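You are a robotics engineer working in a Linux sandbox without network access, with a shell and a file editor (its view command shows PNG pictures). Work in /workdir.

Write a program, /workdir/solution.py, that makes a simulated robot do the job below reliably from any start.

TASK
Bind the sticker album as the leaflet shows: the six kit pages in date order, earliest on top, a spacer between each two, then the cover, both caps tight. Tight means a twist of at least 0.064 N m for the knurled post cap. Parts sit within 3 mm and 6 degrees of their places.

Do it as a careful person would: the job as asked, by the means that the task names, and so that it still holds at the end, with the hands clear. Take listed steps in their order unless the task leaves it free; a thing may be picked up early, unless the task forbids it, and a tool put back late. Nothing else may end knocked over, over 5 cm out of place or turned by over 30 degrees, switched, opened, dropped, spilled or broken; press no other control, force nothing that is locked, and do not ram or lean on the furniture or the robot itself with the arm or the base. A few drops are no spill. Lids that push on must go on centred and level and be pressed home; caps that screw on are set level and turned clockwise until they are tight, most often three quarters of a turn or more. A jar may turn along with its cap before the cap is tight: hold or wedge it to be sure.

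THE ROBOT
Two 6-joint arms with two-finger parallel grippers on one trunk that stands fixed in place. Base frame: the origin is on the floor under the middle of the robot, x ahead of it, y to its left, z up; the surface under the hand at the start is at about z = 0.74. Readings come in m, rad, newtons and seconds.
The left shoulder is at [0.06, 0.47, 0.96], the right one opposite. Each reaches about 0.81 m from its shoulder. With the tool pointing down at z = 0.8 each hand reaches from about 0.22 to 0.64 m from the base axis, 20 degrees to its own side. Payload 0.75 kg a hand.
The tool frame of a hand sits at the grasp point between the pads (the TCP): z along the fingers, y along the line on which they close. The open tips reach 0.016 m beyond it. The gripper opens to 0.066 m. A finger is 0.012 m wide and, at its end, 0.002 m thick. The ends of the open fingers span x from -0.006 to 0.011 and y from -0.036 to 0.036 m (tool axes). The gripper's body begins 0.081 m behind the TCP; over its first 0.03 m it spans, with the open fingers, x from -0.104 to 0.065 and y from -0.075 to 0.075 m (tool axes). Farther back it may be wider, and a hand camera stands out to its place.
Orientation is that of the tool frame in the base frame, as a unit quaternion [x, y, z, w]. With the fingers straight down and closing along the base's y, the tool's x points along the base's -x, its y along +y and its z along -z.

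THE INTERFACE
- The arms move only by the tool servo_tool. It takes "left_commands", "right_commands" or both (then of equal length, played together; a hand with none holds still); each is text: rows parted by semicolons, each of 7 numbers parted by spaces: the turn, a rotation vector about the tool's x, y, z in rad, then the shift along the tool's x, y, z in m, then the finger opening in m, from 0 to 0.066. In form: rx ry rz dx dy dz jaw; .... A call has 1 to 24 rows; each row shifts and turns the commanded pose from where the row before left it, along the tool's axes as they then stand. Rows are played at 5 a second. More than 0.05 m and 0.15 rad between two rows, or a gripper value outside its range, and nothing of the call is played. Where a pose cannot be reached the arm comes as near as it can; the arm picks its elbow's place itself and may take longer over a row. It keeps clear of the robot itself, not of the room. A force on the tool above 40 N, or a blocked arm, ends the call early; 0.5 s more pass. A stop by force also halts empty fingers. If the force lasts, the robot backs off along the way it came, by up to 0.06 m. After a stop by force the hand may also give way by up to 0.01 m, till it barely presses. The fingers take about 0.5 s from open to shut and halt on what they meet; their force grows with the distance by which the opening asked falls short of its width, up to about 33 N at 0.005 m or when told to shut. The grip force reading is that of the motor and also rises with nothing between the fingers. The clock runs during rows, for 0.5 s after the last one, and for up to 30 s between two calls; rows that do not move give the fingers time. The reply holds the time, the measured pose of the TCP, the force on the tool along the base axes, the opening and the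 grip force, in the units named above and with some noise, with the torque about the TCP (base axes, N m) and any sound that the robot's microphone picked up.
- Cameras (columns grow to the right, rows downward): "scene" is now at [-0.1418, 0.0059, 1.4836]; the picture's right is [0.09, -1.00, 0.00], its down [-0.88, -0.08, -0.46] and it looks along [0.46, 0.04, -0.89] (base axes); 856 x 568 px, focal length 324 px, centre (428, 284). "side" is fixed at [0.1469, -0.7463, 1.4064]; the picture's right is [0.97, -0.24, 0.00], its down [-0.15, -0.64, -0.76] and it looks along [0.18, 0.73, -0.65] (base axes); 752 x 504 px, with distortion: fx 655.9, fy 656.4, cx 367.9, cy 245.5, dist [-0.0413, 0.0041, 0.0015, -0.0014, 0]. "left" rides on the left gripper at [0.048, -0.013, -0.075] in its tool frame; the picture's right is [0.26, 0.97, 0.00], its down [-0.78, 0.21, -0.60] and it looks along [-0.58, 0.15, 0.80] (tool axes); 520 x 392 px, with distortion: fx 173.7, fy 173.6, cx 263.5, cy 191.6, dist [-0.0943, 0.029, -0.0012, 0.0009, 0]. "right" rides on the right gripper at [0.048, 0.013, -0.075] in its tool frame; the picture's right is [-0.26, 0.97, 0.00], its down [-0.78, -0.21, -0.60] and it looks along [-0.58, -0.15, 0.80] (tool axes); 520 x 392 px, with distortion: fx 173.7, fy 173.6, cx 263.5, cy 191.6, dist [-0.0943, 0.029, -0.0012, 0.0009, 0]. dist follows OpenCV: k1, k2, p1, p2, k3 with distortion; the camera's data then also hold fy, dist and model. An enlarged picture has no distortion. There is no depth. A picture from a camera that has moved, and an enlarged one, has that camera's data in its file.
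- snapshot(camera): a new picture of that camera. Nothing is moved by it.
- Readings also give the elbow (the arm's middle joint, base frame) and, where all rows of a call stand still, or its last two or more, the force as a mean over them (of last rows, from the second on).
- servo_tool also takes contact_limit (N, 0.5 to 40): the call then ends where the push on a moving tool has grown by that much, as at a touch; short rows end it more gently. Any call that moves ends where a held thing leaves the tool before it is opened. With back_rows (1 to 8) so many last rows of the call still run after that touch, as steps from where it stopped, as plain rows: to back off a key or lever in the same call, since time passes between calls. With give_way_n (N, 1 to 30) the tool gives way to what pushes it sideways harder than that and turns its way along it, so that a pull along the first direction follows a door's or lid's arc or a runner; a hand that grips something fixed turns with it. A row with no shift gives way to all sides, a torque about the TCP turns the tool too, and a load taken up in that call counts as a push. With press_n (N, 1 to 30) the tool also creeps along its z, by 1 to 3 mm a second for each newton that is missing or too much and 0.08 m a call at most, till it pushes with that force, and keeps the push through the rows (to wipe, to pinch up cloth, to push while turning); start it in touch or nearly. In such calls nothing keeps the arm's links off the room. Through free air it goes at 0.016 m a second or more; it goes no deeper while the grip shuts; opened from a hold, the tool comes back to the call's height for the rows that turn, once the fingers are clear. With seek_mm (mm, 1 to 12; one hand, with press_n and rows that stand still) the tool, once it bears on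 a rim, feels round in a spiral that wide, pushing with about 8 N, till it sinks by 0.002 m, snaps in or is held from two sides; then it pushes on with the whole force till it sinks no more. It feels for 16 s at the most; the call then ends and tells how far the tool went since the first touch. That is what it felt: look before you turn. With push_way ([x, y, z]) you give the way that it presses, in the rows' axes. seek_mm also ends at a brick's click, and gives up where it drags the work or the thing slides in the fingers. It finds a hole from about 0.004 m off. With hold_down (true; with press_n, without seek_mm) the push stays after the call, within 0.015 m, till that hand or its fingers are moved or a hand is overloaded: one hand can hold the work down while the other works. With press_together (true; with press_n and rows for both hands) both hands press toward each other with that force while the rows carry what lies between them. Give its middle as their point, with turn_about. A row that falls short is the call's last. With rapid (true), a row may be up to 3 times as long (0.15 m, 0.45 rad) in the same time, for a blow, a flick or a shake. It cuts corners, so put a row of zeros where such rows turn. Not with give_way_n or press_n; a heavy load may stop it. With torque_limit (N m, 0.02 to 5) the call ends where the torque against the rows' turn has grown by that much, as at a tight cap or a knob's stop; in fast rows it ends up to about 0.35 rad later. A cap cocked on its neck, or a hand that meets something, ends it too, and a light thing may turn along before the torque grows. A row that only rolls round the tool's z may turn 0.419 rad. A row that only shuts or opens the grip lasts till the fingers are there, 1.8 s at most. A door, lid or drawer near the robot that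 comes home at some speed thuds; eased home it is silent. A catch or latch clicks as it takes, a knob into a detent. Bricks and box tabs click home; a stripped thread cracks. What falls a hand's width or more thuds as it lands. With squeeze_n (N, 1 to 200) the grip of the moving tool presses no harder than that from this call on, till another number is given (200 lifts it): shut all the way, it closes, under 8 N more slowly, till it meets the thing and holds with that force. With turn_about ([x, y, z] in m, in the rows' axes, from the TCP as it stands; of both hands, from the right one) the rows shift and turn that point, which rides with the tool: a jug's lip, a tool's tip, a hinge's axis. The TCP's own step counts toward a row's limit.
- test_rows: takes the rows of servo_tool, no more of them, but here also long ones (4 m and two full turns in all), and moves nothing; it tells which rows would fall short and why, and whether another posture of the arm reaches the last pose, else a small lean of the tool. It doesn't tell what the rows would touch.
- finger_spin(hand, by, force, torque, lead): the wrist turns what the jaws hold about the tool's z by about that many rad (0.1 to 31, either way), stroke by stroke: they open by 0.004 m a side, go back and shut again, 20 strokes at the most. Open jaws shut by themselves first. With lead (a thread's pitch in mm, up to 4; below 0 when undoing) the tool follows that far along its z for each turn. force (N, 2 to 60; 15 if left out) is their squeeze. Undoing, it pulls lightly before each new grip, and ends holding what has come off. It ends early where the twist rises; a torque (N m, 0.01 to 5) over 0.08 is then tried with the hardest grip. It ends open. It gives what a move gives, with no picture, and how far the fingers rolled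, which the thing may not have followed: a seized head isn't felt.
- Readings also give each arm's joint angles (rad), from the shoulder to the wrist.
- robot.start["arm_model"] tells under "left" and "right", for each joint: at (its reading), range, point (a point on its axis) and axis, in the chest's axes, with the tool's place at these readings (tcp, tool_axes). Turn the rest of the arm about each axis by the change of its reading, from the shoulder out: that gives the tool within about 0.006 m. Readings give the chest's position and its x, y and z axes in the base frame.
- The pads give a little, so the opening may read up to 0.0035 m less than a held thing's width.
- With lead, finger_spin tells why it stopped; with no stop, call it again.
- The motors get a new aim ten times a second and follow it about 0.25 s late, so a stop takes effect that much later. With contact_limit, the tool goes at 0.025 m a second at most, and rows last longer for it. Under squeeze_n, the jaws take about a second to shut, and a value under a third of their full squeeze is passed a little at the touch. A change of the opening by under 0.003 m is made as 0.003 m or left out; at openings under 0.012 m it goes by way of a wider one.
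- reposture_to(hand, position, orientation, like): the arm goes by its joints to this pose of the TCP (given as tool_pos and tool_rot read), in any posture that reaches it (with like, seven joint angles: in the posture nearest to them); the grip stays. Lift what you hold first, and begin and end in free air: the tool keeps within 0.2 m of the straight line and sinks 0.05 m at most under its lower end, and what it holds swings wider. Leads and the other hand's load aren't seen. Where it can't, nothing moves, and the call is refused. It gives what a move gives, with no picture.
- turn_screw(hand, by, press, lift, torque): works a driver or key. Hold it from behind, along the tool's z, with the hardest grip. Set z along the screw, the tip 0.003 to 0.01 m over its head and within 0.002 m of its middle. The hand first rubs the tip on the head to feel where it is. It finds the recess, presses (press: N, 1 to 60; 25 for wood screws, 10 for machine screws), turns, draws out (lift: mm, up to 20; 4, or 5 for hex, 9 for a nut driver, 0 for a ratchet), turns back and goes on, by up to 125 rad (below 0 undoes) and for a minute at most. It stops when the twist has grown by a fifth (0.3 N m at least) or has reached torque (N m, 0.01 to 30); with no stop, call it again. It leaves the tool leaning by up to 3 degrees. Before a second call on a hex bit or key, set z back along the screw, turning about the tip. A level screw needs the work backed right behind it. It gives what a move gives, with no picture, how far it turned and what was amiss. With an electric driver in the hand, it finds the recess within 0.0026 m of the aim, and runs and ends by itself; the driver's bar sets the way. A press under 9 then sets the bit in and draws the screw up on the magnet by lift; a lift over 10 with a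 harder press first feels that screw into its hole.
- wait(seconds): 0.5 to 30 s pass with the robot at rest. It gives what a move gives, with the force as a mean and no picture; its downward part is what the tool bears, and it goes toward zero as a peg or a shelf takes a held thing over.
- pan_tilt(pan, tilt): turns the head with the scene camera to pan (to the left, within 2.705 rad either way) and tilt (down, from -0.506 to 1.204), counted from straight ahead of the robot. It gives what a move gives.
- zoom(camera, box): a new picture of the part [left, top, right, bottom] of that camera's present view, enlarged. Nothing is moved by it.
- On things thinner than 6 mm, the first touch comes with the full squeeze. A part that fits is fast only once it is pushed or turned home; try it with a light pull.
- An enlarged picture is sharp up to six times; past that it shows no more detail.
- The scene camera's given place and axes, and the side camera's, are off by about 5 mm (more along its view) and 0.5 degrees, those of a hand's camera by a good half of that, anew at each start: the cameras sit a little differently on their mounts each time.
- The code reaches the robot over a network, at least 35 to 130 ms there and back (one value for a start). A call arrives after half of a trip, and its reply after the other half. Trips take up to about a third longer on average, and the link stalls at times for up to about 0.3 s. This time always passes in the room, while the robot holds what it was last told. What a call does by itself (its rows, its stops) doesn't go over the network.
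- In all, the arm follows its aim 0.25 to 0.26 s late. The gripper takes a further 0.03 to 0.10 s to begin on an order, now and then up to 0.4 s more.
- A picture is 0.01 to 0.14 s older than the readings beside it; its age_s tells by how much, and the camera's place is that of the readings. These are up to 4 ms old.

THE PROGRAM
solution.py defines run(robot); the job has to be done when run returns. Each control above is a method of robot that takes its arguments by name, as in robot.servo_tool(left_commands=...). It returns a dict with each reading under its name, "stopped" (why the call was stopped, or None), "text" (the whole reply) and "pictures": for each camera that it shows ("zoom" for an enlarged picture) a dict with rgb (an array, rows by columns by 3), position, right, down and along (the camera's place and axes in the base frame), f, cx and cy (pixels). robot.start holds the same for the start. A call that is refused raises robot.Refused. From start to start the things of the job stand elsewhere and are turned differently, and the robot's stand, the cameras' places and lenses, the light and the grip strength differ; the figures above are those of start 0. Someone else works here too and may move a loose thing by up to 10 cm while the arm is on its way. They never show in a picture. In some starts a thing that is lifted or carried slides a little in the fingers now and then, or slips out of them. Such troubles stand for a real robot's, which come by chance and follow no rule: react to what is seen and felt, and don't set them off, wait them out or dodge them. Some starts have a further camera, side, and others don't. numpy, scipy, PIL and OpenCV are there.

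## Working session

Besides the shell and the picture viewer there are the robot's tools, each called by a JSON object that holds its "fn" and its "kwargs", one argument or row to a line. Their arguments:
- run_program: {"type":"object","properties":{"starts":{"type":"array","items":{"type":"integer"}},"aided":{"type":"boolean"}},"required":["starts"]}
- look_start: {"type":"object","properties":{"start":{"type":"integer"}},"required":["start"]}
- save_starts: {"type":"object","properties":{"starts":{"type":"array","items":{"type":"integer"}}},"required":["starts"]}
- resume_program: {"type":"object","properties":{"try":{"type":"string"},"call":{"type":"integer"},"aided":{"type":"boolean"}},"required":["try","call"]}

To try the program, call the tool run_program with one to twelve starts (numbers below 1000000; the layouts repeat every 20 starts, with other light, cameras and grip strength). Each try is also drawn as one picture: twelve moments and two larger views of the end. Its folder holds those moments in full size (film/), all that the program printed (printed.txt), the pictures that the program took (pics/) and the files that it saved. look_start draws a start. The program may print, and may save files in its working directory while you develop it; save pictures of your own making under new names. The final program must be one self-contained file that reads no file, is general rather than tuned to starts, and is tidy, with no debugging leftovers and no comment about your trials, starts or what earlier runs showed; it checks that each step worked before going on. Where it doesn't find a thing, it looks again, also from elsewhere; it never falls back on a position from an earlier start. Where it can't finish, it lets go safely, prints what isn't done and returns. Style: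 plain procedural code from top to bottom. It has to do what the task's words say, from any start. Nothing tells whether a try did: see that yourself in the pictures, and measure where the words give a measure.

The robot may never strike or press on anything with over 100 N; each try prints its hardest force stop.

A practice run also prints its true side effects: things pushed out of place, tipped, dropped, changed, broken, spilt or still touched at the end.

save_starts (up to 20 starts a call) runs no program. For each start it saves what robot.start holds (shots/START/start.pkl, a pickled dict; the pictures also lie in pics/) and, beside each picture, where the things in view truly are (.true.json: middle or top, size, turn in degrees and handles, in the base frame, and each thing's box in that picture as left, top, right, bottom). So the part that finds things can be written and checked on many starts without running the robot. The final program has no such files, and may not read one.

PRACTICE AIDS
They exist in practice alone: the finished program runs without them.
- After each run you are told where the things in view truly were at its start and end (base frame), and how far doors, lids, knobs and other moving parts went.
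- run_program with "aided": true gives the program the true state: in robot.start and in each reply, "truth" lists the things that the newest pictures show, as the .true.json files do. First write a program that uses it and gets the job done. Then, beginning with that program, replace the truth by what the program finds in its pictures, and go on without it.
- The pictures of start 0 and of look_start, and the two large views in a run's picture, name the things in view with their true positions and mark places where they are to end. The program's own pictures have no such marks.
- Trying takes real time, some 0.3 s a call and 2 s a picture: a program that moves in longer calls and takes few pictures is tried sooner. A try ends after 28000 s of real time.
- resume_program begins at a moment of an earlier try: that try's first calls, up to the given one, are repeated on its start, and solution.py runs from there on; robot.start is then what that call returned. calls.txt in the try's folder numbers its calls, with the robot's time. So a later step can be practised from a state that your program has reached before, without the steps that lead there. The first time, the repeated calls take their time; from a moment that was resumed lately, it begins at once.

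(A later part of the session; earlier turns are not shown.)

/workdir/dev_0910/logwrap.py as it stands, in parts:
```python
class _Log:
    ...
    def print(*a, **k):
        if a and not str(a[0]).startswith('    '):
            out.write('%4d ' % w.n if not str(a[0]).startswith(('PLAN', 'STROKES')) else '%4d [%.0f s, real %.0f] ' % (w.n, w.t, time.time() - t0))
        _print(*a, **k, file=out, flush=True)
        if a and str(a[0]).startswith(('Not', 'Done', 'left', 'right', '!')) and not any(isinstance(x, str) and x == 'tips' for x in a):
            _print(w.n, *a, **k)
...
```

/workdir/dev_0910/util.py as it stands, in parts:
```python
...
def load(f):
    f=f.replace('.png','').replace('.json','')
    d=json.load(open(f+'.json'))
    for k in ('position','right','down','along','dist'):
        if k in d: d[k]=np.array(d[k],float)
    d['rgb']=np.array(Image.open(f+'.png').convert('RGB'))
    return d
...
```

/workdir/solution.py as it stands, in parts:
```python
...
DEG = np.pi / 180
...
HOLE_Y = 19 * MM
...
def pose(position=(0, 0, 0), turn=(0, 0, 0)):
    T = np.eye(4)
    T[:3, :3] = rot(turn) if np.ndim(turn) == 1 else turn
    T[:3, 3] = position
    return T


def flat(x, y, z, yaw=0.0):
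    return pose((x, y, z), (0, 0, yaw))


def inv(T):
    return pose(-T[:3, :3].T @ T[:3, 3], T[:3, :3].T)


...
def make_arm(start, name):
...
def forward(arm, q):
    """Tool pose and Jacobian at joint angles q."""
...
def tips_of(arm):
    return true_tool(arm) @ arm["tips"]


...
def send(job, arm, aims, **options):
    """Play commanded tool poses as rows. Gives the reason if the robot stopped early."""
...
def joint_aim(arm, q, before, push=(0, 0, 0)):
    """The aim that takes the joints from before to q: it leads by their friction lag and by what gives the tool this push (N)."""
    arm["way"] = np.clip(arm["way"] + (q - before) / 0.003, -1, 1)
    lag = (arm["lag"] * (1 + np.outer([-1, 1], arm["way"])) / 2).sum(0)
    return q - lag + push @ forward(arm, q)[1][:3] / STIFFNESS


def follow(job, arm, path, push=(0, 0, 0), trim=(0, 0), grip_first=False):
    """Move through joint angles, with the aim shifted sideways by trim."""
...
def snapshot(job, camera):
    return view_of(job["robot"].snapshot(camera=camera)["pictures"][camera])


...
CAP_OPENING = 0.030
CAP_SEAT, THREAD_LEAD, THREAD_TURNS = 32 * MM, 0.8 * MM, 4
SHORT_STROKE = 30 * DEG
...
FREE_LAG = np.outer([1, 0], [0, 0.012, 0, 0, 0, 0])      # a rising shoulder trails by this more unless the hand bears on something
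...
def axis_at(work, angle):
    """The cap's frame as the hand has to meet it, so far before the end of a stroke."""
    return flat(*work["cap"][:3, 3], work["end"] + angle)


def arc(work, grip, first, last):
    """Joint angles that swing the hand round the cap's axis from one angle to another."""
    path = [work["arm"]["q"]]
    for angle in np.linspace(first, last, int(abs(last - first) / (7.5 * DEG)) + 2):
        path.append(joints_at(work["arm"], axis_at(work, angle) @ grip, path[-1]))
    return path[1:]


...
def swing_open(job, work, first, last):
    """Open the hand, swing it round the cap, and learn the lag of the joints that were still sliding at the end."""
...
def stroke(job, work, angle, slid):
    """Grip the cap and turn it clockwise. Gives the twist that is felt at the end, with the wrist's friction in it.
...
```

```bash
cd /workdir && cmp solution.py dev/final_0951.py && cmp solution.py runs/052_start4000/solution.py && python3 - <<'EOF'
import pickle,glob
st=pickle.load(open(sorted(glob.glob('shots/*/start.pkl'))[0],'rb'))
import json,numpy as np
model=json.loads(json.dumps(st['arm_model'],default=lambda o:np.asarray(o).tolist()))
src=open('dev/final_0951.py').read()
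probe='''

MODEL = %r


def run(robot):
    np.set_printoptions(suppress=True, precision=2, linewidth=200)
    first = robot.wait(seconds=0.5)
    start = {"arm_model": MODEL, "chest position": [0, 0, 0.96], **robot.start, **first}
    job = {"robot": robot, "arms": [make_arm(start, n) for n in ("left", "right")], "bound": {}, "parts": {}}
    arm = min(job["arms"], key=lambda a: a["read"][2, 3])
    tips = tips_of(arm)
    mid = (tips @ pose((0, 0, -0.0055)))[:3, 3]
    cap = flat(mid[0], mid[1], mid[2] - 0.0095)
    work = {"arm": arm, "cap": cap, "end": -SHORT_STROKE, "trims": np.zeros((2, 2))}
    work["grip"] = inv(axis_at(work, SHORT_STROKE)) @ tips
    job["back"] = flat(cap[0, 3], cap[1, 3] - HOLE_Y, cap[2, 3] - CAP_SEAT)
    path = arc(work, work["grip"], 0, SHORT_STROKE)
    arm["way"] = np.sign(path[-1] - path[-2])
    lag = arm["lag"]
    arm["lag"] = lag + FREE_LAG
    arm["aim"] = forward(arm, joint_aim(arm, arm["q"], arm["q"]))[0]
    arm["lag"], arm["jaw"] = lag, CAP_OPENING
    robot.snapshot(camera=arm["name"])

    def state(what, *more):
        r = robot.wait(seconds=0.5)
        t = r.get("truth") or []
        print(what, *more, "tz %%.2f" %% r[arm["name"] + "_torque"][2], "w %%.1f" %% (r[arm["name"] + "_gripper_width"] * 1000),
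              [(int(x["yaw"]), round(x["centre"][1] * 1000)) for x in t if "cap" in x["name"] or "front" in x["name"]])

    state("start")
    for k in range(2):
        follow(job, arm, arc(work, work["grip"], SHORT_STROKE, 0))
        state("empty cw", "%%.2f" %% arm["torque"][2])
        swing_open(job, work, 0, SHORT_STROKE)
        state("empty ccw", "%%.2f" %% arm["torque"][2])
    for k in range(5):
        try:
            tw = stroke(job, work, SHORT_STROKE, np.zeros(2))
        except Setback as e:
            print(e)
            tw = 0
        state("stroke", "%%.2f" %% tw)
        swing_open(job, work, 0, SHORT_STROKE)
    follow(job, arm, arc(work, work["grip"], SHORT_STROKE, 0))
    arm["jaw"] = 0.0
    send(job, arm, [arm["aim"]], squeeze_n=200)
    held = inv(axis_at(work, 0)) @ tips_of(arm)
    for a in range(0, 30, 3):
        follow(job, arm, arc(work, held, a * DEG, (a + 3) * DEG)[1:], np.array([0, 0, -3.0]))
        state("undo %%d" %% (a + 3), "%%.2f" %% arm["torque"][2])
    for a in range(30, -12, -3):
        follow(job, arm, arc(work, held, a * DEG, (a - 3) * DEG)[1:], np.array([0, 0, -3.0]))
        state("redo %%d" %% (a - 3), "%%.2f" %% arm["torque"][2])
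''' % (model,)
open('tmp/probe_cap.py','w').write(src+probe)
EOF
cp tmp/probe_cap.py solution.py && python3 -m py_compile solution.py && for s in 4000 4007 4013 4001 4019; do python3 - $s <<'EOF'
import sys
L=[l.split() for l in open('/workdir/runs/052_start%s/calls.txt'%sys.argv[1])]
t=[float(l[1]) for l in L]
print(sys.argv[1],' '.join(('%.1f'%(b-a) if l[3]=='servo_tool' else l[3][0].upper()) for a,b,l in list(zip(t,t[1:],L[1:]))[-75:]))
EOF
done
```

```text
4000 4.6 S 1.1 2.3 2.3 0.8 4.9 1.1 2.4 2.3 0.9 4.9 S 1.4 2.3 2.2 0.9 4.9 1.1 2.3 2.2 0.9 5.1 S 1.1 2.3 2.3 0.8 4.8 1.3 2.2 2.4 0.8 3.0 S 1.3 R W 1.1 1.9 0.9 3.1 1.2 R W 1.1 1.8 0.9 3.1 S 1.3 R W 1.1 1.8 0.9 3.0 1.1 2.0 0.9 2.9 S 1.1 1.9 0.9 3.0 1.1 1.8 0.9 2.7 S Z 1.9 1.2 3.9
4007 4.0 1.0 2.4 2.2 0.8 3.8 S 1.1 2.4 2.1 0.8 4.0 1.0 2.2 2.2 0.8 3.0 S 1.2 R W 1.0 1.0 2.2 0.8 1.9 1.2 R W 1.0 1.8 0.9 1.9 S 1.2 R W 1.1 1.8 0.8 2.0 1.2 R W 1.0 1.8 0.9 2.1 S 1.2 R W 1.0 1.8 0.7 2.0 1.0 1.8 0.8 2.2 S 1.1 2.0 0.8 2.0 1.0 1.8 0.8 2.0 S Z 1.9 1.0 0.8 3.6
4013 2.3 2.2 0.8 4.4 1.0 2.3 2.2 0.8 2.8 S 1.1 1.0 2.3 0.8 2.0 1.0 1.8 0.9 2.1 S 1.1 1.8 0.8 2.0 1.0 1.9 0.8 2.0 S 1.0 1.9 0.8 2.1 1.0 1.8 0.8 2.1 S 1.0 1.9 0.8 2.0 1.2 1.8 0.8 2.1 S 1.1 2.0 0.8 2.1 1.1 1.8 0.9 2.0 S 1.1 1.8 1.1 2.0 1.0 1.9 0.8 2.0 S 1.1 1.8 0.8 2.1 1.0 1.9 0.8 1.2 1.0 3.8
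4001 4.1 S 1.1 2.5 2.0 0.8 4.3 1.0 2.5 2.0 0.8 4.0 S 1.1 2.4 2.0 0.8 4.0 1.1 2.4 2.0 0.8 4.1 S 1.5 2.7 2.1 0.7 4.1 1.0 2.4 2.0 0.9 4.1 S 1.0 2.5 2.0 0.8 4.0 1.0 2.4 2.0 1.0 3.8 S 1.1 2.4 2.0 0.8 3.8 1.2 2.2 2.0 0.8 2.1 S 1.0 1.8 0.8 2.2 1.0 1.8 0.8 2.1 S 1.0 1.8 1.0 2.2 S Z 1.9 1.2 3.6
4019 4.8 S 1.1 2.3 2.2 0.8 4.9 1.0 2.3 2.2 0.7 5.1 S 1.0 2.4 2.1 0.8 4.4 1.0 2.3 2.4 0.7 5.1 S 1.0 2.4 2.2 0.8 4.6 1.0 2.4 2.1 0.8 5.0 S 1.2 2.4 2.2 0.7 3.2 1.2 R W 0.9 2.3 0.8 2.8 S 1.2 R W 1.0 1.7 0.8 2.8 1.1 R W 1.0 1.8 0.8 2.8 S 1.2 R W 0.9 1.8 1.0 2.8 S Z 2.0 1.2 3.5
```

{"fn": "resume_program", "kwargs": {
  "try": "052_start4000",
  "call": 981,
  "aided": true
}}

```text
start 4000: the program ran to its end; ended at 1399 s after 86 calls; force stops 0; side effects: album nut is still touched; picture: runs/053_start4000/film.png
truly, at the start (base frame, m): green winter kit page middle [0.441, 0.2, 0.759], turned -90.0 degrees; spacer strip middle [0.29, 0.28, 0.758], turned -90.0 degrees; purple moon kit page middle [0.441, -0.24, 0.759], turned -90.0 degrees; spacer strip middle [0.29, 0.19, 0.758], turned -90.0 degrees; orange pumpkin kit page middle [0.441, 0.024, 0.759], turned -90.0 degrees; spacer strip middle [0.29, 0.1, 0.758], turned -90.0 degrees; brown acorn kit page middle [0.441, 0.288, 0.759], turned -90.0 degrees; spacer strip middle [0.29, -0.23, 0.758], turned -90.0 degrees; blue school kit page middle [0.441, -0.328, 0.759], turned -90.0 degrees; spacer strip middle [0.29, -0.32, 0.758], turned -90.0 degrees; red apple kit page middle [0.441, 0.112, 0.759], turned -90.0 degrees; album front cover middle [0.447, -0.152, 0.757], turned -90.0 degrees; knurled post cap middle [0.285, -0.029, 0.756], turned 90.0 degrees; knurled post cap middle [0.285,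 -0.099, 0.756], turned 90.0 degrees; album back cover middle [0.44, -0.064, 0.769], turned -90.0 degrees; album board middle [0.39, -0.02, 0.748], turned -90.0 degrees
truly, at the end (base frame, m): green winter kit page middle [0.439, -0.067, 0.754], turned -90.0 degrees; spacer strip middle [0.517, -0.066, 0.771], turned -90.0 degrees; purple moon kit page middle [0.439, -0.067, 0.758], turned -90.0 degrees; spacer strip middle [0.518, -0.066, 0.767], turned -90.0 degrees; orange pumpkin kit page middle [0.439, -0.067, 0.762], turned -90.0 degrees; spacer strip middle [0.517, -0.066, 0.763], turned -90.0 degrees; brown acorn kit page middle [0.439, -0.066, 0.766], turned -90.0 degrees; spacer strip middle [0.517, -0.066, 0.754], turned -90.0 degrees; blue school kit page middle [0.439, -0.067, 0.77], turned -90.0 degrees; spacer strip middle [0.517, -0.066, 0.758], turned -90.0 degrees; red apple kit page middle [0.44, -0.067, 0.775], turned -89.0 degrees; album front cover middle [0.446, -0.067, 0.777], turned -89.0 degrees; knurled post cap middle [0.518, -0.046, 0.788], turned 46.0 degrees; knurled post cap middle [0.518, -0.084, 0.788], turned 29.0 degrees; album back cover middle [0.439, -0.065, 0.769], turned -90.0 degrees; album board middle [0.389, -0.021, 0.748], turned -90.0 degrees
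start tz -0.01 w 29.9 [(-90, -66), (53, -46), (29, -84)]
empty cw 0.02 tz 0.02 w 29.9 [(-90, -66), (53, -46), (29, -84)]
empty ccw -0.05 tz -0.02 w 29.9 [(-90, -66), (53, -46), (29, -84)]
empty cw 0.08 tz 0.03 w 29.9 [(-90, -66), (53, -46), (29, -84)]
empty ccw -0.01 tz 0.01 w 29.9 [(-90, -66), (53, -46), (29, -84)]
stroke 0.17 tz -0.01 w 14.8 [(-90, -66), (53, -46), (29, -84)]
stroke 0.17 tz -0.04 w 14.8 [(-89, -65), (53, -46), (29, -84)]
stroke 0.20 tz 0.01 w 14.8 [(-90, -66), (53, -46), (29, -84)]
stroke 0.16 tz -0.06 w 14.8 [(-90, -66), (53, -46), (29, -84)]
stroke 0.18 tz -0.07 w 14.8 [(-90, -66), (53, -46), (29, -84)]
undo 3 -0.14 tz -0.11 w 14.8 [(-89, -67), (53, -46), (29, -84)]
undo 6 -0.18 tz -0.13 w 14.8 [(-89, -67), (55, -46), (29, -84)]
undo 9 -0.14 tz -0.11 w 14.8 [(-89, -68), (58, -46), (30, -84)]
undo 12 -0.13 tz -0.08 w 14.8 [(-89, -68), (61, -46), (30, -84)]
undo 15 -0.13 tz -0.12 w 14.8 [(-89, -68), (63, -46), (30, -84)]
undo 18 -0.06 tz -0.09 w 14.8 [(-89, -68), (66, -46), (30, -84)]
undo 21 -0.09 tz -0.07 w 14.8 [(-89, -68), (70, -46), (30, -84)]
undo 24 -0.07 tz -0.05 w 14.8 [(-89, -68), (73, -46), (30, -84)]
undo 27 -0.08 tz -0.02 w 14.8 [(-89, -68), (75, -46), (30, -84)]
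undo 30 -0.03 tz -0.04 w 14.8 [(-89, -68), (79, -46), (30, -84)]
redo 27 0.00 tz 0.13 w 14.8 [(-89, -68), (77, -46), (30, -84)]
redo 24 0.04 tz 0.05 w 14.8 [(-89, -68), (74, -46), (30, -84)]
redo 21 0.08 tz 0.05 w 14.8 [(-89, -68), (71, -46), (30, -84)]
redo 18 0.05 tz 0.09 w 14.8 [(-89, -68), (68, -46), (29, -84)]
redo 15 0.10 tz 0.09 w 14.8 [(-89, -68), (65, -46), (29, -84)]
redo 12 0.11 tz 0.11 w 14.8 [(-89, -68), (63, -46), (29, -84)]
redo 9 0.14 tz 0.12 w 14.8 [(-89, -68), (60, -46), (29, -84)]
redo 6 0.14 tz 0.15 w 14.8 [(-89, -68), (58, -46), (29, -84)]
redo 3 0.13 tz 0.14 w 14.8 [(-89, -68), (56, -46), (29, -84)]
redo 0 0.17 tz 0.15 w 14.8 [(-89, -67), (53, -46), (29, -84)]
redo -3 0.19 tz 0.18 w 14.8 [(-89, -67), (50, -46), (29, -84)]
redo -6 0.23 tz 0.17 w 14.8 [(-89, -67), (48, -46), (29, -84)]
redo -9 0.21 tz 0.17 w 14.8 [(-89, -67), (46, -46), (29, -84)]
redo -12 0.18 tz 0.14 w 14.8 [(-89, -67), (46, -46), (29, -84)]
```

```bash
cd /workdir && cp dev/final_0951.py solution.py && ls -t runs | head -2 && cat runs/$(ls -t runs | head -1)/printed.txt
```

```text
053_start4000
052_start4014
start tz -0.01 w 29.9 [(-90, -66), (53, -46), (29, -84)]
empty cw 0.02 tz 0.02 w 29.9 [(-90, -66), (53, -46), (29, -84)]
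empty ccw -0.05 tz -0.02 w 29.9 [(-90, -66), (53, -46), (29, -84)]
empty cw 0.08 tz 0.03 w 29.9 [(-90, -66), (53, -46), (29, -84)]
empty ccw -0.01 tz 0.01 w 29.9 [(-90, -66), (53, -46), (29, -84)]
stroke 0.17 tz -0.01 w 14.8 [(-90, -66), (53, -46), (29, -84)]
stroke 0.17 tz -0.04 w 14.8 [(-89, -65), (53, -46), (29, -84)]
stroke 0.20 tz 0.01 w 14.8 [(-90, -66), (53, -46), (29, -84)]
stroke 0.16 tz -0.06 w 14.8 [(-90, -66), (53, -46), (29, -84)]
stroke 0.18 tz -0.07 w 14.8 [(-90, -66), (53, -46), (29, -84)]
undo 3 -0.14 tz -0.11 w 14.8 [(-89, -67), (53, -46), (29, -84)]
undo 6 -0.18 tz -0.13 w 14.8 [(-89, -67), (55, -46), (29, -84)]
undo 9 -0.14 tz -0.11 w 14.8 [(-89, -68), (58, -46), (30, -84)]
undo 12 -0.13 tz -0.08 w 14.8 [(-89, -68), (61, -46), (30, -84)]
undo 15 -0.13 tz -0.12 w 14.8 [(-89, -68), (63, -46), (30, -84)]
undo 18 -0.06 tz -0.09 w 14.8 [(-89, -68), (66, -46), (30, -84)]
undo 21 -0.09 tz -0.07 w 14.8 [(-89, -68), (70, -46), (30, -84)]
undo 24 -0.07 tz -0.05 w 14.8 [(-89, -68), (73, -46), (30, -84)]
undo 27 -0.08 tz -0.02 w 14.8 [(-89, -68), (75, -46), (30, -84)]
undo 30 -0.03 tz -0.04 w 14.8 [(-89, -68), (79, -46), (30, -84)]
redo 27 0.00 tz 0.13 w 14.8 [(-89, -68), (77, -46), (30, -84)]
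redo 24 0.04 tz 0.05 w 14.8 [(-89, -68), (74, -46), (30, -84)]
redo 21 0.08 tz 0.05 w 14.8 [(-89, -68), (71, -46), (30, -84)]
redo 18 0.05 tz 0.09 w 14.8 [(-89, -68), (68, -46), (29, -84)]
redo 15 0.10 tz 0.09 w 14.8 [(-89, -68), (65, -46), (29, -84)]
redo 12 0.11 tz 0.11 w 14.8 [(-89, -68), (63, -46), (29, -84)]
redo 9 0.14 tz 0.12 w 14.8 [(-89, -68), (60, -46), (29, -84)]
redo 6 0.14 tz 0.15 w 14.8 [(-89, -68), (58, -46), (29, -84)]
redo 3 0.13 tz 0.14 w 14.8 [(-89, -68), (56, -46), (29, -84)]
redo 0 0.17 tz 0.15 w 14.8 [(-89, -67), (53, -46), (29, -84)]
redo -3 0.19 tz 0.18 w 14.8 [(-89, -67), (50, -46), (29, -84)]
redo -6 0.23 tz 0.17 w 14.8 [(-89, -67), (48, -46), (29, -84)]
redo -9 0.21 tz 0.17 w 14.8 [(-89, -67), (46, -46), (29, -84)]
redo -12 0.18 tz 0.14 w 14.8 [(-89, -67), (46, -46), (29, -84)]
```

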